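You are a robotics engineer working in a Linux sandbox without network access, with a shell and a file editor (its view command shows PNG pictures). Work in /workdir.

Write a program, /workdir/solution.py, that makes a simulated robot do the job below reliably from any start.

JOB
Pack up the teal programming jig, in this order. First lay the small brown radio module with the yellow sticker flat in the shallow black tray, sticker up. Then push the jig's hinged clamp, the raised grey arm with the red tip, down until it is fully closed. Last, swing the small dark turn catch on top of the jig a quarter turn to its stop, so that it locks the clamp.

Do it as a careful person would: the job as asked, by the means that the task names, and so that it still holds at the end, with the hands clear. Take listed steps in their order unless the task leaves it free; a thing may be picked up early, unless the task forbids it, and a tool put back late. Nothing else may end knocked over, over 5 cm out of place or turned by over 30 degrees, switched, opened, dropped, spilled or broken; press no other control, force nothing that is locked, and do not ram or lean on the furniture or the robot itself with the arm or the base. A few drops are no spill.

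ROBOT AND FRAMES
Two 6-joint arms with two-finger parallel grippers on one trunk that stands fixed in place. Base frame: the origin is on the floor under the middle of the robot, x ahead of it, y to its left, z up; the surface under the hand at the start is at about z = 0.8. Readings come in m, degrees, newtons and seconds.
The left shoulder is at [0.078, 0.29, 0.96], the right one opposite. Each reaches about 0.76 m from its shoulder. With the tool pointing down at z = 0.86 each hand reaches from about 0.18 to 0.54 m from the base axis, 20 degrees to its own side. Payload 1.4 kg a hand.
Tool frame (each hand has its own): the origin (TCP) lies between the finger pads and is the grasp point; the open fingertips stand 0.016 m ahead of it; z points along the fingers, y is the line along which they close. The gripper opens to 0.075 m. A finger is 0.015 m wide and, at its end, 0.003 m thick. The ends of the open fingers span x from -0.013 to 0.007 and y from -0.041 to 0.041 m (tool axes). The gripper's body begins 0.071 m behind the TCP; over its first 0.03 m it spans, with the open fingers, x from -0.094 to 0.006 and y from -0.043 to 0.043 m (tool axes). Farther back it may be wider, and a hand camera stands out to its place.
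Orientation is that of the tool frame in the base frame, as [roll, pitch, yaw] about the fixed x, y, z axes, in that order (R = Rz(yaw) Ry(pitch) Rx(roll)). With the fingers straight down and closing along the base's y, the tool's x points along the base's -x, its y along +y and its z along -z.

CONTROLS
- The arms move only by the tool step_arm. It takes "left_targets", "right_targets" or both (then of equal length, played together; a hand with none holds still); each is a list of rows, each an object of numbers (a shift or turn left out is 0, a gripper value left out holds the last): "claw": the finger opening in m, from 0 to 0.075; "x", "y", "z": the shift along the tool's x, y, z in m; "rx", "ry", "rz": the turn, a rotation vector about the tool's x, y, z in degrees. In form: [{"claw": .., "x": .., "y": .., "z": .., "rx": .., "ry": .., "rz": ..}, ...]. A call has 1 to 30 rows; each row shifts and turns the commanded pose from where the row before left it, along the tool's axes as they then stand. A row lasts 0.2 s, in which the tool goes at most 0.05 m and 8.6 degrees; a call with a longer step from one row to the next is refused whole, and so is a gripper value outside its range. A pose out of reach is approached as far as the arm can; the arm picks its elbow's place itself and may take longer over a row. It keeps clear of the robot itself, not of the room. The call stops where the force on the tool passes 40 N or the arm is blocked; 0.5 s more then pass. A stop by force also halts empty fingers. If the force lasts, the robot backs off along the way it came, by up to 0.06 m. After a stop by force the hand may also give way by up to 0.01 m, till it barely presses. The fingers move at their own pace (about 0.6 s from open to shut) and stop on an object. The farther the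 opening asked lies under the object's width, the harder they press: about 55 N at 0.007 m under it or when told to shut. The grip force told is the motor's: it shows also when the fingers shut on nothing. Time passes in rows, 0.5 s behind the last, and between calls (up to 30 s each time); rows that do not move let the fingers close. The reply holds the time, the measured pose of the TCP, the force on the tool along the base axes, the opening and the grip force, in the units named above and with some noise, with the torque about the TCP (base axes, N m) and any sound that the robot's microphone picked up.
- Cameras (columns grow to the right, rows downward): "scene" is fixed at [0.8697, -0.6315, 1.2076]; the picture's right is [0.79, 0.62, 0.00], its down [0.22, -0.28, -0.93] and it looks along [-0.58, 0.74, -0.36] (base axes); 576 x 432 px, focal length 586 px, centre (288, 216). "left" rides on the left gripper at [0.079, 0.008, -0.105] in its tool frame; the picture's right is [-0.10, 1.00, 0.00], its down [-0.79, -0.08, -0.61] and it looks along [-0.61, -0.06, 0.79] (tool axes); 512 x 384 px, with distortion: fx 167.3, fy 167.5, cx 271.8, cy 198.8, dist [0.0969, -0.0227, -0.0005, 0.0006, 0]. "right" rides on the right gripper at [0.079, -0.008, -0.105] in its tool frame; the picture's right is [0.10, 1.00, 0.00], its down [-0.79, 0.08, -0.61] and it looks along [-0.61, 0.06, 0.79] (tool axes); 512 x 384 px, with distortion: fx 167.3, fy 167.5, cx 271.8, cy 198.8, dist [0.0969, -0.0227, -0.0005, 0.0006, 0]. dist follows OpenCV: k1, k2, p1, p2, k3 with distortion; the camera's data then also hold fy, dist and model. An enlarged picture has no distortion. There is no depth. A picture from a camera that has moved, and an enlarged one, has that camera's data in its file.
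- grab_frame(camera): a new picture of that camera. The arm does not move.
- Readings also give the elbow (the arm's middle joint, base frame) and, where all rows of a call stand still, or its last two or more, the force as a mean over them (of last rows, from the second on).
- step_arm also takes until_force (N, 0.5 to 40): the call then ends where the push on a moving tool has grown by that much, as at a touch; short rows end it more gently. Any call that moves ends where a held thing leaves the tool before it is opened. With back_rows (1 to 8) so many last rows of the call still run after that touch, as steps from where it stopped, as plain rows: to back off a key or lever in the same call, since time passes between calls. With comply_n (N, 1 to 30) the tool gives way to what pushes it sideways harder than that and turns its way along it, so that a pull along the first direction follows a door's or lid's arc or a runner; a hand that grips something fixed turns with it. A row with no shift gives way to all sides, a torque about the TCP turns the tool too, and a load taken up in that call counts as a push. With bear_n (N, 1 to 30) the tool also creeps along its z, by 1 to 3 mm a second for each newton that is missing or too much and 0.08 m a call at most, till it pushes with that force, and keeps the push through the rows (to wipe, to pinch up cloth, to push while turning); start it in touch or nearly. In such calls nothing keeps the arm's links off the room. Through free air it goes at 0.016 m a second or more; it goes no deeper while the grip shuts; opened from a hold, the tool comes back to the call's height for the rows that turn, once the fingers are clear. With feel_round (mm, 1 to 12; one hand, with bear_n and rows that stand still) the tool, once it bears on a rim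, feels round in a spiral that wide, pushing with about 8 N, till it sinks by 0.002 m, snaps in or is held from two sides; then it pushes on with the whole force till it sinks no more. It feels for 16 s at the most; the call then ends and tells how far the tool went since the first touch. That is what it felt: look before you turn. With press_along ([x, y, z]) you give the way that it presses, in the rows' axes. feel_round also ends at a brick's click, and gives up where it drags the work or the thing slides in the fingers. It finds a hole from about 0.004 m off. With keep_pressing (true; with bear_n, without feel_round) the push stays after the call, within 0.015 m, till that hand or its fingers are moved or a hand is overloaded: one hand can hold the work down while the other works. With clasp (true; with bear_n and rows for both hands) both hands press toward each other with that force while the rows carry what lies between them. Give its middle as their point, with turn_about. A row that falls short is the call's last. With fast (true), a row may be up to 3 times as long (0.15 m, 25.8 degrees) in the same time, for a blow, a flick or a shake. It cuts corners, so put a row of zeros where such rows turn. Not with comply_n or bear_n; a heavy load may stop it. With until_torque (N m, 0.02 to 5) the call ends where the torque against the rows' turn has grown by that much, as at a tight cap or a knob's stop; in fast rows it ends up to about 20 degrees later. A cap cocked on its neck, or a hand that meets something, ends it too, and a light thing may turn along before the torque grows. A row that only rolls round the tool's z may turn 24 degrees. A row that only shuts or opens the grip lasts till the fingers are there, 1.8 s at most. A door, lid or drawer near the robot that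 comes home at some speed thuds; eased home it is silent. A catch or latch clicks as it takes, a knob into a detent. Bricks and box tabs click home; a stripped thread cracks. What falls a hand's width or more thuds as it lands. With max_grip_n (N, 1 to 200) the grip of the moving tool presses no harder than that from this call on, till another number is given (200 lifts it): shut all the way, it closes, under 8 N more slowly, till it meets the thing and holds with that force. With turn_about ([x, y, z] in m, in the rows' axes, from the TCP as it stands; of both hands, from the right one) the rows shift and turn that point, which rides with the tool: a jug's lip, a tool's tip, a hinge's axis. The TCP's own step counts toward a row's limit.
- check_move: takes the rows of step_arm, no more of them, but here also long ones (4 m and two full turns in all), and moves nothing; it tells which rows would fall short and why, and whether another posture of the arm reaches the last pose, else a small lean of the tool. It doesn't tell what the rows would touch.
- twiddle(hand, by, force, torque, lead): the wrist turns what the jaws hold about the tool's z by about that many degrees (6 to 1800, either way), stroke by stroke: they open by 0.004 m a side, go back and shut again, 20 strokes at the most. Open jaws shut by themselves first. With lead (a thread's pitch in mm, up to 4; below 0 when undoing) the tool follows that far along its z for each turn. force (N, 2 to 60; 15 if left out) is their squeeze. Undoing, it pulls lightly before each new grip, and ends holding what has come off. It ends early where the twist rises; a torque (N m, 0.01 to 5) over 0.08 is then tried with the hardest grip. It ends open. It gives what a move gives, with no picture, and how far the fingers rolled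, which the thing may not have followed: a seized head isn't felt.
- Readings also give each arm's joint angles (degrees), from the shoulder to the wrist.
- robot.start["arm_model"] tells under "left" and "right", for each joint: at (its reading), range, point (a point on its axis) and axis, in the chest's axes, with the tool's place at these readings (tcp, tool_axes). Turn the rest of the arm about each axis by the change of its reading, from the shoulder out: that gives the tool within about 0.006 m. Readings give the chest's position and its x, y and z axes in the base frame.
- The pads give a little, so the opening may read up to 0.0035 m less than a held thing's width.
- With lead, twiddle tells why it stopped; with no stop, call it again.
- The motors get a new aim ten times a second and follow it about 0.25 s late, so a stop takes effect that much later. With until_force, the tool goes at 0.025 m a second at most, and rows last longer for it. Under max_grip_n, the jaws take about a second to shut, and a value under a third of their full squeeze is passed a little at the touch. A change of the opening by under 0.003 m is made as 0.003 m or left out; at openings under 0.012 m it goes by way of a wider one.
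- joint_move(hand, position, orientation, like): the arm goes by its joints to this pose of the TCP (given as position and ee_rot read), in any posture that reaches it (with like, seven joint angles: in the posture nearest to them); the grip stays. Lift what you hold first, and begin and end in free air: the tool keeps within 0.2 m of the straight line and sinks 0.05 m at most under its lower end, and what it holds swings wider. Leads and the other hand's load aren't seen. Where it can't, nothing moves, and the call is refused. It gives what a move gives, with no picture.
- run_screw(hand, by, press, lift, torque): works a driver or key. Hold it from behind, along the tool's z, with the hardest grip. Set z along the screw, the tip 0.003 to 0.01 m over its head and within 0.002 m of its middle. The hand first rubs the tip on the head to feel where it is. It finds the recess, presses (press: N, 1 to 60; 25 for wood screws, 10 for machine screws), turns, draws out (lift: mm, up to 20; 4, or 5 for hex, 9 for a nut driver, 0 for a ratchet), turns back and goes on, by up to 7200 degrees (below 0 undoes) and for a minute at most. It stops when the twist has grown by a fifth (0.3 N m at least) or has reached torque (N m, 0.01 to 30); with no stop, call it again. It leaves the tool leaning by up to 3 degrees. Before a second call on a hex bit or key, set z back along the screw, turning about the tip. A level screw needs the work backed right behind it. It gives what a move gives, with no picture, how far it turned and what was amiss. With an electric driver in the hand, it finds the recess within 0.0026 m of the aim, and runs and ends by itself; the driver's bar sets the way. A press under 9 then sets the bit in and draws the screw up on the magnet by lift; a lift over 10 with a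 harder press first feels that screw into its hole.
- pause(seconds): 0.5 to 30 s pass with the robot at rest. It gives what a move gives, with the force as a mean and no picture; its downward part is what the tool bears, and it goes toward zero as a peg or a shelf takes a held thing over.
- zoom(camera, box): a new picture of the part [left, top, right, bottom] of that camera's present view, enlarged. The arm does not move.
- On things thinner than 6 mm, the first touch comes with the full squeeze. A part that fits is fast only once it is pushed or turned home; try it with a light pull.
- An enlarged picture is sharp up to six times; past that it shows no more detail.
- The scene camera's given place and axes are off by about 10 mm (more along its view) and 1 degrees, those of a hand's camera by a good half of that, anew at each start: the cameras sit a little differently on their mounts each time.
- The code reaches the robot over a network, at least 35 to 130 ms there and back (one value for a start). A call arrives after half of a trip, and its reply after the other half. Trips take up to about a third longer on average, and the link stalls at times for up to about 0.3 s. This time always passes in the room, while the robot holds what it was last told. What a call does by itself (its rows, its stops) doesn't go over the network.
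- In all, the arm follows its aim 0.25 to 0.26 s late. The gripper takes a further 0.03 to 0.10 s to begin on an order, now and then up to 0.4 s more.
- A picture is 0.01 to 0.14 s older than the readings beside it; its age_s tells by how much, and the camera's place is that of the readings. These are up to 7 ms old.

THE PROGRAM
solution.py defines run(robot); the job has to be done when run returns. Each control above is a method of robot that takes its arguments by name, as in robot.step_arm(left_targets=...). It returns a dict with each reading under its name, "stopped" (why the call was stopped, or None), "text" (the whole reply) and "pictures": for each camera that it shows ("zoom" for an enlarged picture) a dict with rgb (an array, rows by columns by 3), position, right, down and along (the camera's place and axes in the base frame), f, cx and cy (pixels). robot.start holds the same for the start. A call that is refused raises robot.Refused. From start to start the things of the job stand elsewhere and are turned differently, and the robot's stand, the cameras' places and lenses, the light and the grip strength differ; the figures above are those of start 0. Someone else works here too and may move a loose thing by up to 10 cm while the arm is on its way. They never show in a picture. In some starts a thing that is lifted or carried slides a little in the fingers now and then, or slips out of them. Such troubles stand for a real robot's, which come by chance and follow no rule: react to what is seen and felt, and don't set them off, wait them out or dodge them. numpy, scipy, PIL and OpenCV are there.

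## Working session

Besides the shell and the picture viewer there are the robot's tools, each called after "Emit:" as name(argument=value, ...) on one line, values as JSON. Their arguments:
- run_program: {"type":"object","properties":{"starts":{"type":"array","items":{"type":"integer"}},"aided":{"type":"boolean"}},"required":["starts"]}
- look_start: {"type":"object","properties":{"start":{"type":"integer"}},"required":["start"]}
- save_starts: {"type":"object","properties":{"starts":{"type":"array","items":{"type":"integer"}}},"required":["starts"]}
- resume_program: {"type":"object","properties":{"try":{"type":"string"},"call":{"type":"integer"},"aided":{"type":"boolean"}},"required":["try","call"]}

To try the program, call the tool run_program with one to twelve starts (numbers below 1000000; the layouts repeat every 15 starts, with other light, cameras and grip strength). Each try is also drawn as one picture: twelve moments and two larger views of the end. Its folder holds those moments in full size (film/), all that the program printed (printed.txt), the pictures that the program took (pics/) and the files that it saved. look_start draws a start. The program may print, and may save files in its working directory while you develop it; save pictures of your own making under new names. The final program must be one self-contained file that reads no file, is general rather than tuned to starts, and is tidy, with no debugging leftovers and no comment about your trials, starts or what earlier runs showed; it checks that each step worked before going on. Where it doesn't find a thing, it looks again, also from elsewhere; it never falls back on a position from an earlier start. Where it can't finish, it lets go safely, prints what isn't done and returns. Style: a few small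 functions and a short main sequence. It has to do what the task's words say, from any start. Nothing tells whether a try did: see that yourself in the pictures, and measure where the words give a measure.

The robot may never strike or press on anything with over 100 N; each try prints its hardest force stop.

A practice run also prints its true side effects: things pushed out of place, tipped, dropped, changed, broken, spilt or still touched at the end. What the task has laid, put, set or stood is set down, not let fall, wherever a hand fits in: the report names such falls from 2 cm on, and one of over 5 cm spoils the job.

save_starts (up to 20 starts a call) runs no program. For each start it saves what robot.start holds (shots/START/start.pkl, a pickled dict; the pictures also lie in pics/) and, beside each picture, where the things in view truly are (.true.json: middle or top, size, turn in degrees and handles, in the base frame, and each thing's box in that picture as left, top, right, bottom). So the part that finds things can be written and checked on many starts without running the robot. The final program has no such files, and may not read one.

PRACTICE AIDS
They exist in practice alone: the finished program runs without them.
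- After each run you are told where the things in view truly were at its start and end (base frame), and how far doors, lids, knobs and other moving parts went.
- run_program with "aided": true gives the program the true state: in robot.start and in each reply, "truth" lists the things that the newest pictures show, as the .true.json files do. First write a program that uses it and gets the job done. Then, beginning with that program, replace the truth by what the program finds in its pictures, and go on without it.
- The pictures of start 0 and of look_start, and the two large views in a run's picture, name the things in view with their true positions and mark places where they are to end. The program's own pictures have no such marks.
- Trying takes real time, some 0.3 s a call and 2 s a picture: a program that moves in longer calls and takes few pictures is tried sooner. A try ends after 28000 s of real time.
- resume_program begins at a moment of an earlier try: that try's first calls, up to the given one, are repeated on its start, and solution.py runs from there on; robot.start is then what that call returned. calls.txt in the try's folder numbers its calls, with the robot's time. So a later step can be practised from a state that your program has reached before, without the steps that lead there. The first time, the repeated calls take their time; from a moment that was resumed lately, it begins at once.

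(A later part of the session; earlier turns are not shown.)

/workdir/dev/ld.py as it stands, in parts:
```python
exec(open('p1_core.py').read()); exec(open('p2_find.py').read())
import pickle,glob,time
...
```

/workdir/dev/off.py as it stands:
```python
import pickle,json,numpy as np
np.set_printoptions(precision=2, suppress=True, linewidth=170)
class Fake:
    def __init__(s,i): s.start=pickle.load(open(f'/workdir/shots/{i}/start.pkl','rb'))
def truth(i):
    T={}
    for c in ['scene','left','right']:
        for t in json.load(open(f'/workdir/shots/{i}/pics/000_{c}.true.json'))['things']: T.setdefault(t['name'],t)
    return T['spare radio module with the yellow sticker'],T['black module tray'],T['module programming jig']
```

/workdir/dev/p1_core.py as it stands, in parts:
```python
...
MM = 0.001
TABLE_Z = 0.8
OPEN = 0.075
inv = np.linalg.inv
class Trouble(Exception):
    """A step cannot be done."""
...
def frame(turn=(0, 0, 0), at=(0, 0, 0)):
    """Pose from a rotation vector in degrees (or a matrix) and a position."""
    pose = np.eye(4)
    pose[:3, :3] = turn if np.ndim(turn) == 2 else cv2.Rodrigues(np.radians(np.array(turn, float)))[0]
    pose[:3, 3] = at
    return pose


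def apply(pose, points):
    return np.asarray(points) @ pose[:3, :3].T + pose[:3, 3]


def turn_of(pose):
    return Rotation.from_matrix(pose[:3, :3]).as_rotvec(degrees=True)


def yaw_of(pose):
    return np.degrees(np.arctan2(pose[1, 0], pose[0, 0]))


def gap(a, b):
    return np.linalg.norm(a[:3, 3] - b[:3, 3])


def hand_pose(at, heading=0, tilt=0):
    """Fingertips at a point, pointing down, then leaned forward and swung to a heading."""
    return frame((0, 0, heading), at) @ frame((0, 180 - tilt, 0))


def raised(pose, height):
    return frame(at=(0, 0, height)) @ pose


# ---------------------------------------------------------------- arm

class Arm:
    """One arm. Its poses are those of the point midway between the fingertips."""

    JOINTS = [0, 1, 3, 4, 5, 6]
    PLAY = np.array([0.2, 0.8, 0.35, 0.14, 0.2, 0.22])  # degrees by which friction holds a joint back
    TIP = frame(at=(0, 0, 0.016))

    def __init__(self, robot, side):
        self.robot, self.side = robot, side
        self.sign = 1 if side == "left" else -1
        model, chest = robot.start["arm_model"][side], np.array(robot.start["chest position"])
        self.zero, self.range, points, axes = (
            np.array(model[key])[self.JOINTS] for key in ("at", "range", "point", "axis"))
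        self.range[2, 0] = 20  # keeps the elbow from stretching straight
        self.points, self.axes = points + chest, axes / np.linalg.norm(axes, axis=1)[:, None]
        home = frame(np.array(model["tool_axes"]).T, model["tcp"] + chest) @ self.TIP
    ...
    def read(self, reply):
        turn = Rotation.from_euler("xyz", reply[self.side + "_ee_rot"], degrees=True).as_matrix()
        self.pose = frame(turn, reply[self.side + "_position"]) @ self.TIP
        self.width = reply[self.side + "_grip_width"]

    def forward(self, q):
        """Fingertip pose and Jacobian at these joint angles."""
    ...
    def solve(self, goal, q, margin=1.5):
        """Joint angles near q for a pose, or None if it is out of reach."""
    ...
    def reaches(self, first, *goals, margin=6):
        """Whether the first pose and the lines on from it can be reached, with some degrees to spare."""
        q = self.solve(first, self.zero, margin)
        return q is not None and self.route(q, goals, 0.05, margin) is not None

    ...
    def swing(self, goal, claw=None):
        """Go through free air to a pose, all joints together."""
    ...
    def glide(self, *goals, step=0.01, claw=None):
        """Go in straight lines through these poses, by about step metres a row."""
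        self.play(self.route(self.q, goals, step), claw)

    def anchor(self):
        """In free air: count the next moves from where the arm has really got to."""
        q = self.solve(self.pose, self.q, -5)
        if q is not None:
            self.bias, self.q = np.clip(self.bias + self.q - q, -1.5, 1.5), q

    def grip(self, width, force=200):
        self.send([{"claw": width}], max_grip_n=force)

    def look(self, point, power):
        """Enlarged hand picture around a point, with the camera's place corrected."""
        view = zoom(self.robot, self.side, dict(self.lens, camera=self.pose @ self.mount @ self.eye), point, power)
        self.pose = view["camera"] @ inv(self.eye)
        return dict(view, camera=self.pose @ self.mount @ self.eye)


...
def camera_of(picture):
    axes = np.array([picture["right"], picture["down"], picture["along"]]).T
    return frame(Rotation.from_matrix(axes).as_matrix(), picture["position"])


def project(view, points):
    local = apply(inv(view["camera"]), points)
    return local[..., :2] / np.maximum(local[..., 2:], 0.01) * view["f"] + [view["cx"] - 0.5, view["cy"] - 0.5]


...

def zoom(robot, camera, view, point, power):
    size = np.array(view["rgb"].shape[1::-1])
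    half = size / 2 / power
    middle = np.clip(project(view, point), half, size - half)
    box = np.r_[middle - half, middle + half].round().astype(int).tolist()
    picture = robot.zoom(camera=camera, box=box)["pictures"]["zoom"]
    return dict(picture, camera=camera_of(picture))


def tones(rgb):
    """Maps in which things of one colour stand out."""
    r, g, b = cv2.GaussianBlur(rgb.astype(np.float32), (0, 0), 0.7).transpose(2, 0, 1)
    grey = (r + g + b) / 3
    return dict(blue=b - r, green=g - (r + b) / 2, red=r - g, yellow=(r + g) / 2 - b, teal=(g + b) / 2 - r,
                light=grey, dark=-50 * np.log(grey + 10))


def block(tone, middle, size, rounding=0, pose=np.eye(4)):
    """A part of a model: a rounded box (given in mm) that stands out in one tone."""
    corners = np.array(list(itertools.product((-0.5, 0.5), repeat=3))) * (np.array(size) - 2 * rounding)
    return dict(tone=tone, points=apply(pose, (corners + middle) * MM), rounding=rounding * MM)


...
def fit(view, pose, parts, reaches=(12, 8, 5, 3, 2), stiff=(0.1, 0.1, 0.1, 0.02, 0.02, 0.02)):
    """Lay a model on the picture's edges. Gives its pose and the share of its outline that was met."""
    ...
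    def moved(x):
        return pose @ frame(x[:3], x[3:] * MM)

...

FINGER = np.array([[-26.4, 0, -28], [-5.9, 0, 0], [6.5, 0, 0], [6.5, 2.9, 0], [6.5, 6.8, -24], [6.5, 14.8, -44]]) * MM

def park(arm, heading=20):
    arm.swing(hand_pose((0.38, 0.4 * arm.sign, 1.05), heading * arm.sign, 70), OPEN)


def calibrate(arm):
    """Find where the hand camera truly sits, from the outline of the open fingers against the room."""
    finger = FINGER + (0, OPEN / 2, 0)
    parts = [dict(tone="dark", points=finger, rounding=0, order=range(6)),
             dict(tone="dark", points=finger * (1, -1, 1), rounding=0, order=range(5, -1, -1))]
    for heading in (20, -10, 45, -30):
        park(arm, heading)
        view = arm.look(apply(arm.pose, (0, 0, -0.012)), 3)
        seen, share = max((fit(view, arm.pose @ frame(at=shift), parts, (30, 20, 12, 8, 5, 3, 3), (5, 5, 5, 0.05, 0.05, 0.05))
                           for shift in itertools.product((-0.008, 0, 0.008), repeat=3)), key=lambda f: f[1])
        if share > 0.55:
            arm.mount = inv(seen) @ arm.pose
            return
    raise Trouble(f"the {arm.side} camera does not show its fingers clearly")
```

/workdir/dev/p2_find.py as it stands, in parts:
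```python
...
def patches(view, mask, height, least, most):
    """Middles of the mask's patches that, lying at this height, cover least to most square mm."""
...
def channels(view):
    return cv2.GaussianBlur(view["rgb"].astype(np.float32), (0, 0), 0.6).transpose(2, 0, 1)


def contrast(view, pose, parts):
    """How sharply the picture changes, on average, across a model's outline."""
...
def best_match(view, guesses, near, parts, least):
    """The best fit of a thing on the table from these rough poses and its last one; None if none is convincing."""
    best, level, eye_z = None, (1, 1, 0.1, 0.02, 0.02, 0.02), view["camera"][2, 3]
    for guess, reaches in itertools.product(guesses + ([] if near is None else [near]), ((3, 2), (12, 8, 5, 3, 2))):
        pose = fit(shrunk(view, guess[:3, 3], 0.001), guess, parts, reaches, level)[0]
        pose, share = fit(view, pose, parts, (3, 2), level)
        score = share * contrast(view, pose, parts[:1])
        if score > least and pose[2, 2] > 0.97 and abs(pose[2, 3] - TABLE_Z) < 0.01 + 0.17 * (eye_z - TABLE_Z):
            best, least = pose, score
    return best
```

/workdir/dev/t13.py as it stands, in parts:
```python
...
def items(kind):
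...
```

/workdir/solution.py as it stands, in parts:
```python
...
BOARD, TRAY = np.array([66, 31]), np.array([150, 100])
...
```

```bash
cd /workdir/dev; mv p2_jig.py old/p2_jig_v3.py; cp p4_move.py old/p4_move_v2.py
python - <<'EOF'
s=open('p1_core.py').read()
s=s.replace('''        self.width = reply[self.side + "_grip_width"]
''','''        self.width, self.squeeze = reply[self.side + "_grip_width"], reply[self.side + "_grasp_force"]
''')
s=s.replace('''        """Enlarged hand picture around a point, with the camera's place corrected."""
        view = zoom(self.robot, self.side, dict(self.lens, camera=self.pose @ self.mount @ self.eye), point, power)
        self.pose = view["camera"] @ inv(self.eye)
        return dict(view, camera=self.pose @ self.mount @ self.eye)
''','''        """Enlarged hand picture around a point, with the camera's corrected place and the fingers' corners."""
        size = np.array(self.lens["rgb"].shape[1::-1])
        half = size / 2 / power
        middle = np.clip(project(dict(self.lens, camera=self.pose @ self.mount @ self.eye), point), half, size - half)
        box = np.r_[middle - half, middle + half].round().astype(int).tolist()
        picture = self.robot.zoom(camera=self.side, box=box)["pictures"]["zoom"]
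        self.pose = camera_of(picture) @ inv(self.eye)
        fingers = [apply(self.pose, (self.FINGER + (0, self.width / 2, 0)) * (1, side, 1)) for side in (1, -1)]
        return dict(picture, camera=self.pose @ self.mount @ self.eye, fingers=fingers)
''')
s=s.replace('''    TIP = frame(at=(0, 0, 0.016))
''','''    TIP = frame(at=(0, 0, 0.016))
    FINGER = MM * np.array([[-8, -1, 2], [8, -1, 2], [8, 4, 2], [8, -1, -80], [8, 32, -80], [-75, -1, -80], [-75, 32, -80]])
''')
a=s.index("def zoom(robot"); b=s.index("def tones(")
s=s[:a]+s[b:]
s=s.replace("FINGER = np.array([[-26.4","FINGER_EDGE = np.array([[-26.4").replace("finger = FINGER + (0, OPEN","finger = FINGER_EDGE + (0, OPEN")
s=s.replace('''def raised(pose, height):
    return frame(at=(0, 0, height)) @ pose
''','''def raised(pose, height):
    return frame(at=(0, 0, height)) @ pose


def backed(pose, distance):
    return pose @ frame(at=(0, 0, -distance))
''')
open('p1_core.py','w').write(s)
s=open('p2_find.py').read().replace("pose[2, 2] > 0.97","pose[2, 2] > 0.94")
s=s.rstrip()+'''


STATIONS = ((0.3, 0.15, 0, 8), (0.39, 0.06, 0, 16), (0.3, 0.02, -25, 12), (0.36, 0.3, 0, 14), (0.44, 0.12, -15, 30))


def search(arm, finders, stations=STATIONS):
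    """Look at the table from one station (x, y, heading, tilt) after another until each finder has its thing."""
    found = [None] * len(finders)
    for x, y, heading, tilt in stations:
        arm.swing(hand_pose((x, y * arm.sign, TABLE_Z + 0.2), heading * arm.sign, tilt), OPEN)
        view = arm.look(apply(arm.pose, (0.05, 0, 0.2)), 1.4)
        found = [find(view) if pose is None else pose for find, pose in zip(finders, found)]
        if all(pose is not None for pose in found):
            return [frame((0, 0, yaw_of(pose)), (*pose[:2, 3], TABLE_Z)) for pose in found]
    raise Trouble("a thing of the job is not to be seen")


def sight(arm, find, thing, power):
    """The thing's pose, from a look at where it was or else from a wider one."""
    for zoom in (power, 1.1):
        seen = find(arm.look(thing[:3, 3], zoom), thing)
        if seen is not None:
            return seen
    raise Trouble("a thing is no longer where it was")
'''
open('p2_find.py','w').write(s)
EOF
cat > p4_move.py <<'EOF'


# ---------------------------------------------------------------- step 1: the module into the tray

HOVER, LOW, AROUND_BOARD = 0.07, 0.024, 0.047


def over(thing, heading, tilt, height):
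    """Hand pose with the fingertips' lowest corner this high over a thing's middle."""
    return hand_pose(thing[:3, 3] + (0, 0, height + 0.0065 * np.sin(np.radians(tilt))), heading, tilt)


def plan_carry(arms, module, tray):
    """An arm and tilt, the turn of the hand against the module, and its heading over the tray."""
    for tilt, arm, flip in itertools.product(range(10, 41, 5), arms, (0, 180)):
        start = yaw_of(module) + flip
        take = [over(module, start, tilt, height) for height in (HOVER, -0.01, LOW)]
        if arm.reaches(*take):
            for end in sorted(start + np.arange(-120, 121, 15),
                              key=lambda end: abs(end - start) / 2 + abs((end - yaw_of(tray) + 90) % 180 - 90)):
                lay = [over(tray, end, tilt, height) for height in (LOW, -0.01, HOVER)]
                if arm.reaches(*lay) and arm.reaches(take[-1], lay[0]):
                    return arm, tilt, flip, end
    raise Trouble("no arm reaches both the module and the tray")


def close_in(arm, find, thing, power, pose_over, high):
    """Come down close over a thing, looking anew at each stage; follow it at height high if it has moved."""
    height = high
    for _ in range(6):
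        arm.glide(pose_over(thing, height), step=0.015)
        seen = sight(arm, find, thing, power)
        arm.anchor()
        shift, thing = gap(seen, thing), seen
        if height == LOW and shift < 0.01:
            return thing
        if height < high and shift > 0.04:
            arm.glide(raised(arm.pose, high - height))
        height = high if shift > 0.04 else LOW
    raise Trouble("a thing does not keep its place")


def touch_down(arm, pose):
    """Lower the hand toward this pose and on, until what is under it stops it."""
    arm.glide(raised(pose, 0.004), step=0.005)
    for depth in range(0, 25, 4):
        before = arm.pose[2, 3]
        arm.glide(raised(pose, -depth * MM))
        if before - arm.pose[2, 3] < 0.0015:
            return


def holds_module(arm):
    return abs(arm.width / MM - BOARD[1]) < 5 and arm.squeeze > 5


def let_go(arm, place=None):
    """Set down what the hand holds (at a place, or right below), open it and draw it back."""
    if holds_module(arm):
        touch_down(arm, raised(arm.pose, -LOW) if place is None else place)
        arm.glide(arm.pose)
    arm.grip(min(arm.width + 0.014, OPEN))
    arm.glide(backed(arm.pose, 0.015), raised(backed(arm.pose, 0.03), 0.04))


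def lies_in(module, tray):
    """Whether all of the module is inside the tray's rim."""
    corners = np.array([[-1, -1, 0], [-1, 1, 0], [1, -1, 0], [1, 1, 0]]) * np.r_[BOARD, 0] / 2
    inside = apply(inv(tray) @ module, corners * MM)[:, :2] / MM
    return (np.abs(inside) < TRAY / 2 - 3).all()


def pack_module(arms):
    """One go at laying the module in the tray. Tells whether it is seen to lie there."""
    scout, other = arms
    module, tray = search(scout, (find_module, find_tray))
    if lies_in(module, tray):
        return True
    arm, tilt, flip, heading = plan_carry(arms, module, tray)
    if arm is other:
        park(scout)

    def over_module(module, height):
        return over(module, yaw_of(module) + flip, tilt, height)

    def over_tray(tray, height):
        return over(tray, heading, tilt, height)

    arm.swing(over_module(module, HOVER), AROUND_BOARD)
    module = close_in(arm, find_module, module, 2.2, over_module, HOVER)
    touch_down(arm, over_module(module, 0))
    arm.grip(0, force=25)
    if not holds_module(arm):
        raise Trouble("the module was missed")
    arm.glide(over_module(module, LOW), step=0.005)
    arm.anchor()
    try:
        tray = close_in(arm, find_tray, raised(tray, module[2, 3] - TABLE_Z), 1.3, over_tray, LOW)
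    except Trouble:
        if holds_module(arm):
            arm.glide(over_module(module, LOW))
        raise
    let_go(arm, over_tray(tray, 0.002))
    return lies_in(sight(arm, find_module, tray, 2), sight(arm, find_tray, tray, 1.5))
EOF
cat > p5_jig.py <<'EOF'


# ---------------------------------------------------------------- the jig
# Its frame: on the table under its middle, x from the display toward the clamp's hinge, z up.
# The angles of its clamp and its catch are in degrees, 0 when shut.

DISPLAY, KEY = np.array([-36, 28, 28.5]), np.array([-36, -48, 30])
JIG = [block("blue", DISPLAY, (16, 72, 0)), block("green", KEY, (16, 24, 4), 1),
       block("light", (-55, -40, 18.5), (0, 28, 10)), block("teal", (0, 0, 15), (110, 150, 26), 2)]
RED_TIP = np.array([-59.4, 0, 9])
CLAMP = [block("red", RED_TIP, (12, 22, 14), 2)]
WING = [block("dark", (0, 0, 0), (22, 4, 12), 1)]


def clamp_pose(angle):
    return frame((0, angle, 0), np.array([42, 34, 42]) * MM)


def catch_pose(angle):
    """The middle of the catch's wing, with x along the catch's arm."""
    return frame((0, 0, angle - 90), np.array([-4, 62, 57]) * MM)


def find_jig(view, near=None):
    """The pose of the teal box that has a blue display with a green key beside it, or None."""
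    r, g, b = channels(view)
    height, eye = TABLE_Z + DISPLAY[2] * MM, view["camera"][:3, 3]
    displays = patches(view, (b > 1.45 * g) & (b > 1.7 * r) & (b > 50), height, 500, 3500)
    keys = patches(view, (g > 1.15 * r) & (g > 1.2 * b) & (g > 90), height, 150, 1800)
    guesses = [] if near is None else [near]
    for display, key in itertools.product(displays, keys):
        scale = np.linalg.norm(DISPLAY - KEY) * MM / np.linalg.norm(display - key)
        if 0.65 < scale < 1.5:
            yaw = np.degrees(np.arctan2(key[0] - display[0], display[1] - key[1]))
            guesses.append(frame((0, 0, yaw), eye + (display - eye) * scale) @ frame(at=-DISPLAY * MM))
    pose, share = max((fit(view, guess, JIG) for guess in guesses), key=lambda f: f[1], default=(None, 0))
    log("      share", round(share, 2), len(guesses))
    return pose if share > 0.4 else None


def least_tilt(arm, jig, pose_at, start):
    """The smallest tilt, from start on, at which the hand reaches a pose on the jig with ease."""
    for tilt in range(start, 80, 3):
        if arm.reaches(jig @ pose_at(tilt), margin=8):
            return tilt
    raise Trouble("the jig is out of reach")


def line_up(arm, jig, pose, claw):
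    """Go to a pose in the jig's frame and look at the jig from there, until the two agree."""
    for _ in range(4):
        arm.glide(jig @ pose, step=0.02, claw=claw)
        seen = sight(arm, find_jig, jig, 1.6)
        arm.anchor()
        shift, jig = gap(seen @ pose, jig @ pose), seen
        if shift < 0.008:
            return jig
    raise Trouble("the jig does not keep its place")


def inspect(arm, jig):
    """From just above the jig: its pose, and the angles of its clamp and its catch."""
    def pose_at(tilt):
        return hand_pose((-0.045, 0.045, 0.1), -10, tilt)

    jig = line_up(arm, jig, pose_at(least_tilt(arm, jig, pose_at, 35)), OPEN)
    view = arm.look(apply(jig, (0.01, 0.045, 0.068)), 3)
    clamp = max(range(-4, 106), key=lambda angle: contrast(view, jig @ clamp_pose(angle), CLAMP))
    catch = max(range(-6, 91), key=lambda angle: contrast(view, jig @ catch_pose(angle), WING))
    view["jig"] = jig
    log("   inspect", clamp, catch, round(contrast(view, jig @ clamp_pose(clamp), CLAMP), 2), round(contrast(view, jig @ catch_pose(catch), WING), 2))
    return jig, clamp if clamp < 92 else 105, catch


# ---------------------------------------------------------------- step 2: the clamp down

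def push_clamp(arm, jig, angle):
    """Lay the flat side of the shut fingers over the clamp's tip, and draw it over and down."""
    def touch(at, lift, tilt):
        edge = apply(clamp_pose(at), (RED_TIP + (-6, 0, 7)) * MM) + (0, 0, lift)
        return hand_pose(edge, -15, np.interp(at, (0, angle), (42, tilt))) @ frame(at=(-0.0065, 0, 0.009))

    tilt = least_tilt(arm, jig, lambda tilt: frame(at=(0.01, 0, 0)) @ touch(angle, 0.02, tilt), 42)
    arm.grip(0)
    arm.glide(jig @ backed(touch(angle, 0.015, tilt), 0.03), jig @ touch(angle, 0.012, tilt), step=0.02)
    arm.anchor()
    arm.glide(*(jig @ touch(at, -0.01, tilt) for at in np.linspace(angle, 0, 8)), step=0.005)
    arm.glide(jig @ touch(0, 0.03, tilt))


def close_clamp(arms):
    """One go at closing the clamp. Tells whether it is seen to be shut."""
    arm = arms[0]
    jig, clamp, _ = inspect(arm, *search(arm, [find_jig], STATIONS[::-1]))
    if clamp > 3:
        push_clamp(arm, jig, clamp)
        jig, clamp, _ = inspect(arm, jig)
    return clamp <= 3


# ---------------------------------------------------------------- step 3: the catch to its stop

def twist_catch(arm, jig, angle, to):
    """Take the catch by its wing and turn it as far as the wrist follows."""
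    def hold(at, tilt):
        return catch_pose(at) @ hand_pose((0.003, 0, 0.002), 0, tilt)

    tilt = least_tilt(arm, jig, lambda tilt: hold(to, tilt), 45)
    jig = line_up(arm, jig, backed(hold(angle, tilt), 0.035), 0.024)
    arm.glide(jig @ hold(angle, tilt))
    arm.grip(0, force=12)
    if arm.width > 0.002:
        arm.glide(*(jig @ hold(at, tilt) for at in np.linspace(angle, to, 9)[1:]))
    let_go(arm)


def push_catch(arm, jig):
    """Push the tail of the catch's wing away with the broad end of the shut fingers, till it meets its stop."""
    def touch(ahead, tilt):
        spot = catch_pose(0)[:3, 3] + np.array([ahead - 4, 10, -1]) * MM
        return hand_pose(spot, -8, tilt) @ frame((0, 0, 90))

    tilt = least_tilt(arm, jig, lambda tilt: touch(10, tilt), 45)
    arm.glide(jig @ raised(touch(-50, tilt), 0.04), step=0.02, claw=0)
    jig = line_up(arm, jig, touch(-22, tilt), 0)
    arm.glide(jig @ touch(5, tilt), step=0.003)
    arm.glide(jig @ touch(-15, tilt), jig @ raised(touch(-40, tilt), 0.04))


def lock_catch(arms):
    """One go at turning the catch. Tells whether it is seen to stand at its stop over the shut clamp."""
    arm = arms[0]
    jig, clamp, catch = inspect(arm, *search(arm, [find_jig], STATIONS[::-1]))
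    if catch > 50:
        twist_catch(arm, jig, catch, 30)
        jig, clamp, catch = inspect(arm, jig)
    if catch <= 50:
        push_catch(arm, jig)
        jig, clamp, catch = inspect(arm, jig)
    return clamp <= 3 and catch <= 3
EOF
cat > e7.py <<'EOF'


def run(robot):
    arms = Arm(robot, "left"), Arm(robot, "right")
    calibrate(arms[0])
    print("clamp", close_clamp(arms))
    WATCH.append(None)
    print("catch", lock_catch(arms))
EOF
cat > devtail.py <<'EOF'


import pickle, traceback
np.set_printoptions(precision=1, suppress=True, linewidth=170)
_run, _look, _send, _read = run, Arm.look, Arm.send, Arm.read
VIEWS, WATCH, LOG = [], [], open("log.txt", "w")
def log(*a): print(*a, file=LOG, flush=True)
def look(self, *a):
    v = _look(self, *a); v["hand"] = self.pose; v["name"] = self.side; VIEWS.append(v); return v
def show(p):
    return "None" if p is None else f"{p[:3,3]/MM} tilt {turn_of(frame((0,0,-yaw_of(p)))@p)[:2]} yaw {yaw_of(p):.0f}"
def run(robot):
    try:
        _run(robot)
    except Exception:
        print(traceback.format_exc())
    pickle.dump([{k: w for k, w in v.items() if k != "tones"} for v in VIEWS], open("views.pkl", "wb"))
def read(self, reply):
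    self.reply = reply; _read(self, reply)
def send(self, rows, **k):
    who = [f.name for f in traceback.extract_stack()[-5:-1] if f.name not in ("play", "glide", "swing", "_run", "run")]
    want = self.forward(self.q)[0]
    try:
        _send(self, rows, **k)
    except Trouble as e:
        log("   !!", e, self.reply["text"][-300:].replace("\n", " | ")); raise
    finally:
        r = self.reply
        log(f" {r['t']:.0f}s {self.side[0]} {'/'.join(who[-2:])} n{len(rows)} at {self.pose[:3,3]/MM} err {(self.pose-want)[:3,3]/MM} F {np.array(r[self.side+'_wrist_force'])} w {self.width/MM:.1f}",
            *[l for l in r["text"].split("\n") if "sound" in l or "hear" in l or "slid" in l or "left the" in l])
        if WATCH and self.pose[2, 3] < 0.89:
            sc = self.robot.start["pictures"]["scene"]
            c = project(dict(sc, camera=camera_of(sc)), self.pose[:3, 3]).clip((48, 36), (528, 396))
            v = self.robot.zoom(camera="scene", box=np.r_[c - (48, 36), c + (48, 36)].round().astype(int).tolist())["pictures"]["zoom"]
            v["name"] = "watch"; VIEWS.append(v); log("      watch", len(VIEWS) - 1)
Arm.look, Arm.send, Arm.read = look, send, read
def wrap(name):
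    f = globals()[name]
    def g(view, *a):
        p = f(view, *a); view[name] = p; log(f"   {name} #{len(VIEWS)-1}", show(p)); return p
    globals()[name] = g
for _n in ("find_module", "find_tray", "find_jig"):
    wrap(_n)
_init = Trouble.__init__
def _noted(self, *a):
    _init(self, *a); log("   TROUBLE", *a)
Trouble.__init__ = _noted
EOF
cat > t17.py <<'EOF'
for f in ('p1_core','p2_find','p3_mod','p4_move','p5_jig'): exec(open(f+'.py').read())
from off import *
def log(*a): pass
class Dry(Arm):
    def send(s,rows,**k):
        s.pose=s.forward(s.q)[0]; s.width=0.004
        s.worst=min(getattr(s,'worst',99),min((s.q-s.range[:,0]).min(),(s.range[:,1]-s.q).min()))
def sight(arm,find,thing,power): return thing
_lt=least_tilt
def least_tilt(*a):
    t=_lt(*a); T.append(t); return t
a=Dry(Fake(0),'left'); print(a.range.tolist())
for x,y in ((.59,.04),(.59,-.01),(.64,.04),(.64,-.01),(.66,-.03),(.57,.06),(.54,.1),(.54,-.08)):
  for pitch,dz in ((0,0),(5,-.01),(-4,0.01)):
    jig=frame((0,pitch,0),(x,y,0.8+dz)); T=[]; a=Dry(Fake(0),'left'); out=[]
    def insp():
        def pose_at(tilt): return hand_pose((-0.045, 0.045, 0.1), -10, tilt)
        line_up(a, jig, pose_at(least_tilt(a, jig, pose_at, 35)), OPEN)
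    a.swing(hand_pose((0.44,0.12,1),-15,30))
    for name,f in (('i',insp),('clamp',lambda:push_clamp(a,jig,105)),('i',insp),('twist',lambda:twist_catch(a,jig,90,30)),('i',insp),('push',lambda:push_catch(a,jig)),('i',insp)):
        a.worst=99
        try: f(); out.append(f'{name} {T[-1]}/{a.worst:.0f}')
        except Trouble as e: out.append(f'{name} FAIL')
    print(x,y,pitch,*out,sep=' | ')
EOF
python t17.py
```

```text
[[-148.0, 173.0], [-88.0, 118.0], [20.0, 175.0], [-88.0, 88.0], [2.0, 178.0], [-118.0, 118.0]]
0.59 | 0.04 | 0 | i 35/55 | clamp 51/31 | i 35/55 | twist 45/50 | i 35/55 | push 45/43 | i 35/55
0.59 | 0.04 | 5 | i 35/45 | clamp 54/23 | i 35/45 | twist 45/38 | i 35/45 | push 45/44 | i 35/45
0.59 | 0.04 | -4 | i 35/61 | clamp 45/26 | i 35/61 | twist 45/57 | i 35/61 | push 45/42 | i 35/61
0.59 | -0.01 | 0 | i 35/46 | clamp 54/26 | i 35/46 | twist 45/46 | i 35/46 | push 45/47 | i 35/46
0.59 | -0.01 | 5 | i 35/32 | clamp 60/27 | i 35/32 | twist 45/33 | i 35/32 | push 45/48 | i 35/32
0.59 | -0.01 | -4 | i 35/55 | clamp 51/30 | i 35/55 | twist 45/54 | i 35/55 | push 45/46 | i 35/55
0.64 | 0.04 | 0 | i 35/36 | clamp 60/24 | i 35/36 | twist 45/22 | i 35/36 | push 45/41 | i 35/36
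0.64 | 0.04 | 5 | i 35/15 | clamp 66/15 | i 35/15 | twist 48/6 | i 35/15 | push 45/42 | i 35/15
0.64 | 0.04 | -4 | i 35/47 | clamp 57/29 | i 35/47 | twist 45/35 | i 35/47 | push 45/40 | i 35/47
0.64 | -0.01 | 0 | i 35/20 | clamp 66/20 | i 35/20 | twist 45/14 | i 35/20 | push 45/45 | i 35/20
0.64 | -0.01 | 5 | i 41/21 | clamp FAIL | i 41/21 | twist 51/15 | i 41/21 | push 45/42 | i 41/21
0.64 | -0.01 | -4 | i 35/35 | clamp 60/22 | i 35/35 | twist 45/30 | i 35/35 | push 45/44 | i 35/35
0.66 | -0.03 | 0 | i 41/20 | clamp FAIL | i 41/20 | twist 51/14 | i 41/20 | push 45/37 | i 41/20
0.66 | -0.03 | 5 | i 47/21 | clamp FAIL | i 47/21 | twist 57/14 | i 47/21 | push 45/23 | i 47/21
0.66 | -0.03 | -4 | i 35/13 | clamp 69/13 | i 35/13 | twist 45/5 | i 35/13 | push 45/44 | i 35/13
0.57 | 0.06 | 0 | i 35/58 | clamp 45/31 | i 35/58 | twist 45/53 | i 35/58 | push 45/42 | i 35/58
0.57 | 0.06 | 5 | i 35/50 | clamp 48/23 | i 35/50 | twist 45/44 | i 35/50 | push 45/43 | i 35/50
0.57 | 0.06 | -4 | i 35/64 | clamp 42/35 | i 35/64 | twist 45/56 | i 35/64 | push 45/41 | i 35/64
0.54 | 0.1 | 0 | i 35/63 | clamp 42/46 | i 35/63 | twist 45/53 | i 35/63 | push 45/40 | i 35/63
0.54 | 0.1 | 5 | i 35/55 | clamp 42/33 | i 35/55 | twist 45/46 | i 35/55 | push 45/40 | i 35/55
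0.54 | 0.1 | -4 | i 35/68 | clamp 42/55 | i 35/68 | twist 45/53 | i 35/68 | push 45/39 | i 35/68
0.54 | -0.08 | 0 | i 35/44 | clamp 54/30 | i 35/44 | twist 45/54 | i 35/44 | push 45/55 | i 35/44
0.54 | -0.08 | 5 | i 35/32 | clamp 57/23 | i 35/32 | twist 45/45 | i 35/32 | push 45/56 | i 35/32
0.54 | -0.08 | -4 | i 35/52 | clamp 48/24 | i 35/52 | twist 45/57 | i 35/52 | push 45/54 | i 35/52
```

```bash
cd /workdir/dev; cat > t18.py <<'EOF'
for f in ('p1_core','p2_find','p3_mod','p4_move','p5_jig'): exec(open(f+'.py').read())
from off import *
a=Arm(Fake(0),'left'); a.range[2,0]=Fake(0).start['arm_model']['left']['range'][3][0]; print(a.range[2])
for x,y,pitch,dz in ((.64,-.01,0,0),(.64,-.01,5,-.01),(.65,-.02,5,-0.01),(.66,-.03,0,0)):
    jig=frame((0,pitch,0),(x,y,.8+dz))
    for hd in (-15,-25):
        for tilt in (66,72,78,84,90):
            edge = apply(clamp_pose(105), (RED_TIP + (-6, 0, 7)) * MM) + (0, 0, 0.012)
            P=jig@hand_pose(edge, hd, tilt) @ frame(at=(-0.0065, 0, 0.009))
            print(x,y,pitch,hd,tilt,P[:3,3],a.solve(P,a.zero,0))
print([Fake(i).start['chest position'] for i in range(0,35,3)])
EOF
python t18.py; grep -h -A3 "jig " ../runs/00[4-8]*/printed.txt | head -40
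```

```text
[  2. 175.]
0.64 -0.01 0 -15 66 [0.72 0.02 0.92] [24.76 62.99 45.28  6.05 98.91  4.  ]
0.64 -0.01 0 -15 72 [0.72 0.02 0.92] [24.95 59.25 57.62 -8.62 99.46  3.1 ]
0.64 -0.01 0 -15 78 [0.72 0.02 0.92] [ 25.13  57.94  65.78 -21.53  99.91   2.12]
0.64 -0.01 0 -15 84 [0.72 0.02 0.92] [ 25.28  58.25  71.29 -33.44 100.22   1.08]
0.64 -0.01 0 -15 90 [0.72 0.02 0.92] [ 25.4   59.87  74.65 -44.52 100.4   -0.  ]
0.64 -0.01 0 -25 66 [0.72 0.02 0.92] [22.36 62.33 46.62  5.07 87.59 -1.08]
0.64 -0.01 0 -25 72 [0.72 0.02 0.92] [22.31 58.74 58.66 -9.39 87.44 -0.83]
0.64 -0.01 0 -25 78 [0.72 0.02 0.92] [ 22.26  57.49  66.71 -22.18  87.32  -0.57]
0.64 -0.01 0 -25 84 [0.72 0.02 0.92] [ 22.22  57.83  72.17 -33.99  87.24  -0.29]
0.64 -0.01 0 -25 90 [0.72 0.02 0.92] [ 22.19  59.45  75.52 -44.97  87.19  -0.  ]
0.64 -0.01 5 -15 66 [0.73 0.02 0.9 ] None
0.64 -0.01 5 -15 72 [0.73 0.02 0.9 ] [24.16 66.08 44.09  2.89 97.99  4.79]
0.64 -0.01 5 -15 78 [0.73 0.02 0.9 ] [ 24.38  62.71  55.94 -11.62  98.65   3.98]
0.64 -0.01 5 -15 84 [0.73 0.02 0.9 ] [ 24.57  61.76  63.54 -24.33  99.21   3.09]
0.64 -0.01 5 -15 90 [0.73 0.02 0.9 ] [ 24.75  62.43  68.42 -35.95  99.66   2.12]
0.64 -0.01 5 -25 66 [0.73 0.02 0.9 ] [21.62 76.87 18.09 23.63 86.09  0.27]
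0.64 -0.01 5 -25 72 [0.73 0.02 0.9 ] [21.6  65.49 45.56  1.52 86.13  0.67]
0.64 -0.01 5 -25 78 [0.73 0.02 0.9 ] [ 21.59  62.32  57.03 -12.79  86.21   1.07]
0.64 -0.01 5 -25 84 [0.73 0.02 0.9 ] [ 21.6   61.46  64.47 -25.39  86.35   1.47]
0.64 -0.01 5 -25 90 [0.73 0.02 0.9 ] [ 21.62  62.19  69.27 -36.92  86.54   1.84]
0.65 -0.02 5 -15 66 [0.74 0.01 0.9 ] None
0.65 -0.02 5 -15 72 [0.74 0.01 0.9 ] [24.65 73.42 29.53 10.14 98.44  4.98]
0.65 -0.02 5 -15 78 [0.74 0.01 0.9 ] [24.87 67.31 46.86 -7.12 99.12  4.13]
0.65 -0.02 5 -15 84 [0.74 0.01 0.9 ] [ 25.07  65.53  56.   -20.55  99.7    3.19]
0.65 -0.02 5 -15 90 [0.74 0.01 0.9 ] [ 25.24  65.77  61.59 -32.46 100.15   2.16]
0.65 -0.02 5 -25 66 [0.74 0.01 0.9 ] None
0.65 -0.02 5 -25 72 [0.74 0.01 0.9 ] [22.14 72.08 32.53  7.95 86.63  0.88]
0.65 -0.02 5 -25 78 [0.74 0.01 0.9 ] [22.14 66.68 48.43 -8.56 86.74  1.23]
0.65 -0.02 5 -25 84 [0.74 0.01 0.9 ] [ 22.16  65.08  57.25 -21.79  86.9    1.57]
0.65 -0.02 5 -25 90 [0.74 0.01 0.9 ] [ 22.19  65.4   62.7  -33.56  87.11   1.89]
0.66 -0.03 0 -15 66 [0.74 0.   0.92] None
0.66 -0.03 0 -15 72 [0.74 0.   0.92] [ 25.9   69.57  37.45   1.29 100.36   3.4 ]
0.66 -0.03 0 -15 78 [0.74 0.   0.92] [ 26.08  65.92  50.11 -13.81 100.83   2.33]
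0.66 -0.03 0 -15 84 [0.74 0.   0.92] [ 26.23  65.2   57.42 -26.5  101.17   1.19]
0.66 -0.03 0 -15 90 [0.74 0.   0.92] [ 26.36  66.21  61.65 -37.86 101.36  -0.  ]
0.66 -0.03 0 -25 66 [ 0.74 -0.    0.92] None
0.66 -0.03 0 -25 72 [ 0.74 -0.    0.92] [23.37 68.43 39.78 -0.2  88.45 -0.51]
0.66 -0.03 0 -25 78 [ 0.74 -0.    0.92] [ 23.35  65.12  51.75 -14.87  88.38  -0.35]
0.66 -0.03 0 -25 84 [ 0.74 -0.    0.92] [ 23.32  64.5   58.85 -27.35  88.33  -0.18]
0.66 -0.03 0 -25 90 [0.74 0.   0.92] [ 23.3   65.54  63.03 -38.56  88.3   -0.  ]
[[-0.0, 0.0001, 0.9601], [0.0, 0.0, 0.96], [-0.0001, 0.0, 0.9599], [0.0, 0.0, 0.9601], [-0.0, 0.0, 0.9601], [-0.0001, 0.0001, 0.96], [0.0001, -0.0002, 0.9599], [-0.0, -0.0, 0.96], [-0.0, 0.0001, 0.9601], [0.0, -0.0, 0.96], [-0.0002, -0.0, 0.9599], [-0.0001, -0.0, 0.96]]
jig [641.97 -10.4  802.79] [-0.8  -0.69 -2.3 ] 100 92
pinch 0.022
swung 0.0217 [-2.5  1.5  0.5] [ 4.52 -0.98  2.44]
   share 0.99 2
jig [641.24 -10.77 803.04] [-0.88 -0.79 -2.53] 51 87
Traceback (most recent call last):
  File "solution.py", line 535, in run
    _run(robot)
--
jig [641.8  -10.74 802.99] [-0.88 -0.69 -2.41] 104 90
pinch 0.022
swung 0.022 [-2.4  2.1  1.9] [11.72 -1.18 18.7 ]
   share 0.99 2
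jig [641.7  -10.98 802.81] [-0.84 -0.76 -2.82] 4 88
press [ 4.9 -2.5  0.1] [-1.31  0.43 -1.91]
press [ 0.2 -0.4 -0.1] [ -3.38   0.57 -10.49]
press [-2.8  2.2  1. ] [ -2.75   0.33 -12.05]
--
jig [641.62 -11.09 803.99] [-0.97 -0.8  -2.77] 15 87
--
jig [641.94 -10.52 802.73] [-0.83 -0.77 -2.33] 105 90
tilt 63
push 105 [ 4.7 -2.6  3.8] [ 5.06 -2.54  0.86]
push 90 [ 8.4 -2.6  1.5] [ 7.14 -4.55  0.78]
--
jig [639.06 -12.63 803.71] [-0.96 -0.96 -1.56] 0 86
pinch 0.0037
turned 0.0037 [11.8 -3.   3.8] [-0.93  5.66  0.09]
   share 0.95 2
jig [638.2  -13.26 802.48] [-0.86 -0.86 -1.46] 0 33
push [-6.5  3.1  0. ] [-3.26  1.97  3.74]
push [-7.2  3.1 -0.7] [-1.87  0.28  2.34]
push [-8.2  3.4  0.1] [-1.21 -0.63  1.9 ]
--
jig [637.74 -13.26 802.99] [-0.75 -0.76 -1.53] 0 32
```

```bash
cd /workdir/dev; sed -i 's/range(start, 80, 3)/range(start, 88, 3)/; s/frame(at=(0.01, 0, 0)) @ touch(angle, 0.02, tilt), 42)/frame(at=(0.005, 0, 0)) @ touch(angle, 0, tilt), 42)/' p5_jig.py; python t17.py | cut -d'|' -f1-5 | sed -n 10,15p; cat p1_core.py p2_find.py p3_mod.py p4_move.py p5_jig.py e7.py devtail.py > ../solution.py
```

```text
0.64 | 0.04 | -4 | i 35/47 | clamp 54/19 
0.64 | -0.01 | 0 | i 35/20 | clamp 63/16 
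0.64 | -0.01 | 5 | i 41/21 | clamp FAIL 
0.64 | -0.01 | -4 | i 35/35 | clamp 60/22 
0.66 | -0.03 | 0 | i 41/20 | clamp FAIL 
0.66 | -0.03 | 5 | i 47/21 | clamp FAIL 
```

Emit:
run_program(starts=[0,1,6])

```text
start 0: the program ran to its end; ended at 79 s after 50 calls; force stops 0; side effects: none; picture: runs/013_start0/film.png
truly, at the start (base frame, m): spare radio module with the yellow sticker middle [0.43, 0.002, 0.805], turned -5.0 degrees; black module tray middle [0.371, -0.191, 0.804], turned 60.0 degrees; jig clamp middle [0.646, 0.074, 0.881], turned to 105.0 degrees (shut 0.0, open 105.0); jig turn catch middle [0.593, 0.102, 0.852], turned to 90.0 degrees (shut 0.0, open 90.0); START key middle [0.554, -0.008, 0.83], slid to -0.0 (shut 0.0, open 0.002); spare radio module with the orange sticker middle [0.39, -0.359, 0.805], turned -90.0 degrees; module programming jig middle [0.59, 0.04, 0.823], turned -90.0 degrees; tester contact arm middle [0.549, -0.306, 0.834], turned to -40.0 degrees (shut -40.0, open 0.0); coin cell tester middle [0.54, -0.33, 0.811], turned -90.0 degrees; spare radio module with the blue sticker middle [0.39, -0.459, 0.805], turned -90.0 degrees
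truly, at the end (base frame, m): spare radio module with the yellow sticker middle [0.43, 0.002, 0.805], turned -5.0 degrees; black module tray middle [0.371, -0.191, 0.804], turned 60.0 degrees; jig clamp middle [0.59, 0.074, 0.846], turned to -0.0 degrees (shut 0.0, open 105.0); jig turn catch middle [0.586, 0.096, 0.852], turned to -0.0 degrees (shut 0.0, open 90.0); module programming jig middle [0.59, 0.04, 0.823], turned -90.0 degrees; START key middle [0.554, -0.008, 0.83], slid to -0.0 (shut 0.0, open 0.002); yellow screen cloth middle [0.754, 0.119, 0.803], its own corners [[0.685, 0.184, 0.803], [0.692, 0.056, 0.805], [0.819, 0.057, 0.803], [0.813, 0.185, 0.803]], 100% lying open; jig USB lead middle [0.735, -0.021, 0.807]; grey jig plug middle [0.76, -0.119, 0.82], turned -180.0 degrees; PING key middle [0.728, -0.165, 0.84], slid to -0.0 (shut 0.0, open 0.002); console power switch middle [0.762, -0.158, 0.84], turned to 12.0 degrees (shut -12.0, open 12.0); LOG key middle [0.728, -0.199, 0.84], slid to -0.0 (shut 0.0, open 0.002); fresh fume filter middle [0.86, -0.015, 0.807], turned -90.0 degrees; spare radio module with the orange sticker middle [0.39, -0.359, 0.805], turned -90.0 degrees; tester contact arm middle [0.549, -0.306, 0.834], turned to -40.0 degrees (shut -40.0, open 0.0); FLASH key middle [0.728, -0.267, 0.84], slid to -0.0 (shut 0.0, open 0.002)
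truly, parts that move: jig clamp turns from 0 (shut) to 105 (open) degrees: 105 at the start, -0 to 105 on the way, -0 at the end; jig turn catch turns from 0 (shut) to 90 (open) degrees: 90 at the start, -0 to 90 on the way, -0 at the end; START key slides from 0 (shut) to 2 (open) mm: -0 at the start, -0 to -0 on the way, -0 at the end; tester contact arm turns from -40 (shut) to 0 (open) degrees: -40 at the start, -40 to -40 on the way, -40 at the end; PING key slides from 0 (shut) to 2 (open) mm: -0 at the start, -0 to -0 on the way, -0 at the end; console power switch turns from -12 (shut) to 12 (open) degrees: 12 at the start, 12 to 12 on the way, 12 at the end; LOG key slides from 0 (shut) to 2 (open) mm: -0 at the start, -0 to -0 on the way, -0 at the end; METER key slides from 0 (shut) to 2 (open) mm: -0 at the start, -0 to -0 on the way, -0 at the end
clamp True
catch False

start 1: the program ran to its end; ended at 71 s after 46 calls; force stops 0; side effects: none; picture: runs/013_start1/film.png
truly, at the start (base frame, m): spare radio module with the yellow sticker middle [0.361, -0.007, 0.805], turned 51.0 degrees; black module tray middle [0.363, -0.244, 0.804], turned 9.0 degrees; jig clamp middle [0.696, 0.024, 0.881], turned to 105.0 degrees (shut 0.0, open 105.0); jig turn catch middle [0.643, 0.052, 0.852], turned to 90.0 degrees (shut 0.0, open 90.0); START key middle [0.604, -0.058, 0.83], slid to -0.0 (shut 0.0, open 0.002); module programming jig middle [0.64, -0.01, 0.823], turned -90.0 degrees
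truly, at the end (base frame, m): spare radio module with the yellow sticker middle [0.361, -0.007, 0.805], turned 51.0 degrees; black module tray middle [0.363, -0.244, 0.804], turned 9.0 degrees; jig clamp middle [0.64, 0.024, 0.846], turned to -0.0 degrees (shut 0.0, open 105.0); jig turn catch middle [0.639, 0.046, 0.852], turned to 30.3 degrees (shut 0.0, open 90.0); module programming jig middle [0.64, -0.01, 0.823], turned -90.0 degrees; START key middle [0.604, -0.058, 0.83], slid to -0.0 (shut 0.0, open 0.002); yellow screen cloth middle [0.804, 0.069, 0.803], its own corners [[0.735, 0.134, 0.803], [0.742, 0.006, 0.805], [0.869, 0.007, 0.803], [0.863, 0.134, 0.803]], 100% lying open; jig USB lead middle [0.785, -0.071, 0.807]; grey jig plug middle [0.81, -0.169, 0.82], turned 180.0 degrees; PING key middle [0.778, -0.215, 0.84], slid to -0.0 (shut 0.0, open 0.002); fresh fume filter middle [0.91, -0.065, 0.807], turned -90.0 degrees; console power switch middle [0.812, -0.208, 0.84], turned to 12.0 degrees (shut -12.0, open 12.0); LOG key middle [0.778, -0.249, 0.84], slid to -0.0 (shut 0.0, open 0.002); METER key middle [0.778, -0.283, 0.84], slid to -0.0 (shut 0.0, open 0.002); tester contact arm middle [0.599, -0.356, 0.834], turned to -40.0 degrees (shut -40.0, open 0.0); FLASH key middle [0.778, -0.317, 0.84], slid to -0.0 (shut 0.0, open 0.002)
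truly, parts that move: jig clamp turns from 0 (shut) to 105 (open) degrees: 105 at the start, -0 to 105 on the way, -0 at the end; jig turn catch turns from 0 (shut) to 90 (open) degrees: 90 at the start, 30.3 to 90 on the way, 30.3 at the end; START key slides from 0 (shut) to 2 (open) mm: -0 at the start, -0 to -0 on the way, -0 at the end; PING key slides from 0 (shut) to 2 (open) mm: -0 at the start, -0 to -0 on the way, -0 at the end; LOG key slides from 0 (shut) to 2 (open) mm: -0 at the start, -0 to -0 on the way, -0 at the end; METER key slides from 0 (shut) to 2 (open) mm: -0 at the start, -0 to -0 on the way, -0 at the end; tester contact arm turns from -40 (shut) to 0 (open) degrees: -40 at the start, -40 to -40 on the way, -40 at the end; FLASH key slides from 0 (shut) to 2 (open) mm: -0 at the start, -0 to -0 on the way, -0 at the end
clamp True
Traceback (most recent call last):
  File "solution.py", line 721, in run
    _run(robot)
    ~~~~^^^^^^^
  File "solution.py", line 707, in run
    print("catch", lock_catch(arms))
                   ~~~~~~~~~~^^^^^^
  File "solution.py", line 697, in lock_catch
    push_catch(arm, jig)
    ~~~~~~~~~~^^^^^^^^^^
  File "solution.py", line 684, in push_catch
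    jig = line_up(arm, jig, touch(-22, tilt), 0)
  File "solution.py", line 612, in line_up
    seen = sight(arm, find_jig, jig, 1.6)
  File "solution.py", line 402, in sight
    raise Trouble("a thing is no longer where it was")
<run_path>.Trouble: a thing is no longer where it was

start 6: the program ran to its end; ended at 70 s after 45 calls; force stops 0; side effects: none; picture: runs/013_start6/film.png
truly, at the start (base frame, m): spare radio module with the yellow sticker middle [0.488, 0.055, 0.805], turned 5.0 degrees; black module tray middle [0.485, -0.167, 0.804], turned -88.0 degrees; jig clamp middle [0.696, 0.074, 0.881], turned to 105.0 degrees (shut 0.0, open 105.0); jig turn catch middle [0.643, 0.102, 0.852], turned to 90.0 degrees (shut 0.0, open 90.0); START key middle [0.604, -0.008, 0.83], slid to -0.0 (shut 0.0, open 0.002); module programming jig middle [0.64, 0.04, 0.823], turned -90.0 degrees; spare radio module with the orange sticker middle [0.362, -0.45, 0.805], turned -90.0 degrees
truly, at the end (base frame, m): spare radio module with the yellow sticker middle [0.488, 0.055, 0.805], turned 5.0 degrees; black module tray middle [0.485, -0.167, 0.804], turned -88.0 degrees; jig clamp middle [0.64, 0.074, 0.846], turned to -0.0 degrees (shut 0.0, open 105.0); jig turn catch middle [0.639, 0.096, 0.852], turned to 30.9 degrees (shut 0.0, open 90.0); module programming jig middle [0.64, 0.04, 0.823], turned -90.0 degrees; START key middle [0.604, -0.008, 0.83], slid to -0.0 (shut 0.0, open 0.002); yellow screen cloth middle [0.804, 0.119, 0.803], its own corners [[0.735, 0.184, 0.803], [0.742, 0.056, 0.805], [0.869, 0.057, 0.803], [0.863, 0.184, 0.803]], 100% lying open; jig USB lead middle [0.785, -0.021, 0.807]; grey jig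 plug middle [0.81, -0.119, 0.82], turned 180.0 degrees; PING key middle [0.778, -0.165, 0.84], slid to -0.0 (shut 0.0, open 0.002); fresh fume filter middle [0.91, -0.015, 0.807], turned -90.0 degrees; console power switch middle [0.812, -0.158, 0.84], turned to 12.0 degrees (shut -12.0, open 12.0); LOG key middle [0.778, -0.199, 0.84], slid to -0.0 (shut 0.0, open 0.002); METER key middle [0.778, -0.233, 0.84], slid to -0.0 (shut 0.0, open 0.002); tester contact arm middle [0.599, -0.306, 0.834], turned to -40.0 degrees (shut -40.0, open 0.0); FLASH key middle [0.778, -0.267, 0.84], slid to -0.0 (shut 0.0, open 0.002)
truly, parts that move: jig clamp turns from 0 (shut) to 105 (open) degrees: 105 at the start, -0 to 105 on the way, -0 at the end; jig turn catch turns from 0 (shut) to 90 (open) degrees: 90 at the start, 30.9 to 90 on the way, 30.9 at the end; START key slides from 0 (shut) to 2 (open) mm: -0 at the start, -0 to -0 on the way, -0 at the end; PING key slides from 0 (shut) to 2 (open) mm: -0 at the start, -0 to -0 on the way, -0 at the end; console power switch turns from -12 (shut) to 12 (open) degrees: 12 at the start, 12 to 12 on the way, 12 at the end; LOG key slides from 0 (shut) to 2 (open) mm: -0 at the start, -0 to -0 on the way, -0 at the end; METER key slides from 0 (shut) to 2 (open) mm: -0 at the start, -0 to -0 on the way, -0 at the end; tester contact arm turns from -40 (shut) to 0 (open) degrees: -40 at the start, -40 to -40 on the way, -40 at the end
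clamp True
Traceback (most recent call last):
  File "solution.py", line 721, in run
    _run(robot)
    ~~~~^^^^^^^
  File "solution.py", line 707, in run
    print("catch", lock_catch(arms))
                   ~~~~~~~~~~^^^^^^
  File "solution.py", line 697, in lock_catch
    push_catch(arm, jig)
    ~~~~~~~~~~^^^^^^^^^^
  File "solution.py", line 684, in push_catch
    jig = line_up(arm, jig, touch(-22, tilt), 0)
  File "solution.py", line 612, in line_up
    seen = sight(arm, find_jig, jig, 1.6)
  File "solution.py", line 402, in sight
    raise Trouble("a thing is no longer where it was")
<run_path>.Trouble: a thing is no longer where it was
```

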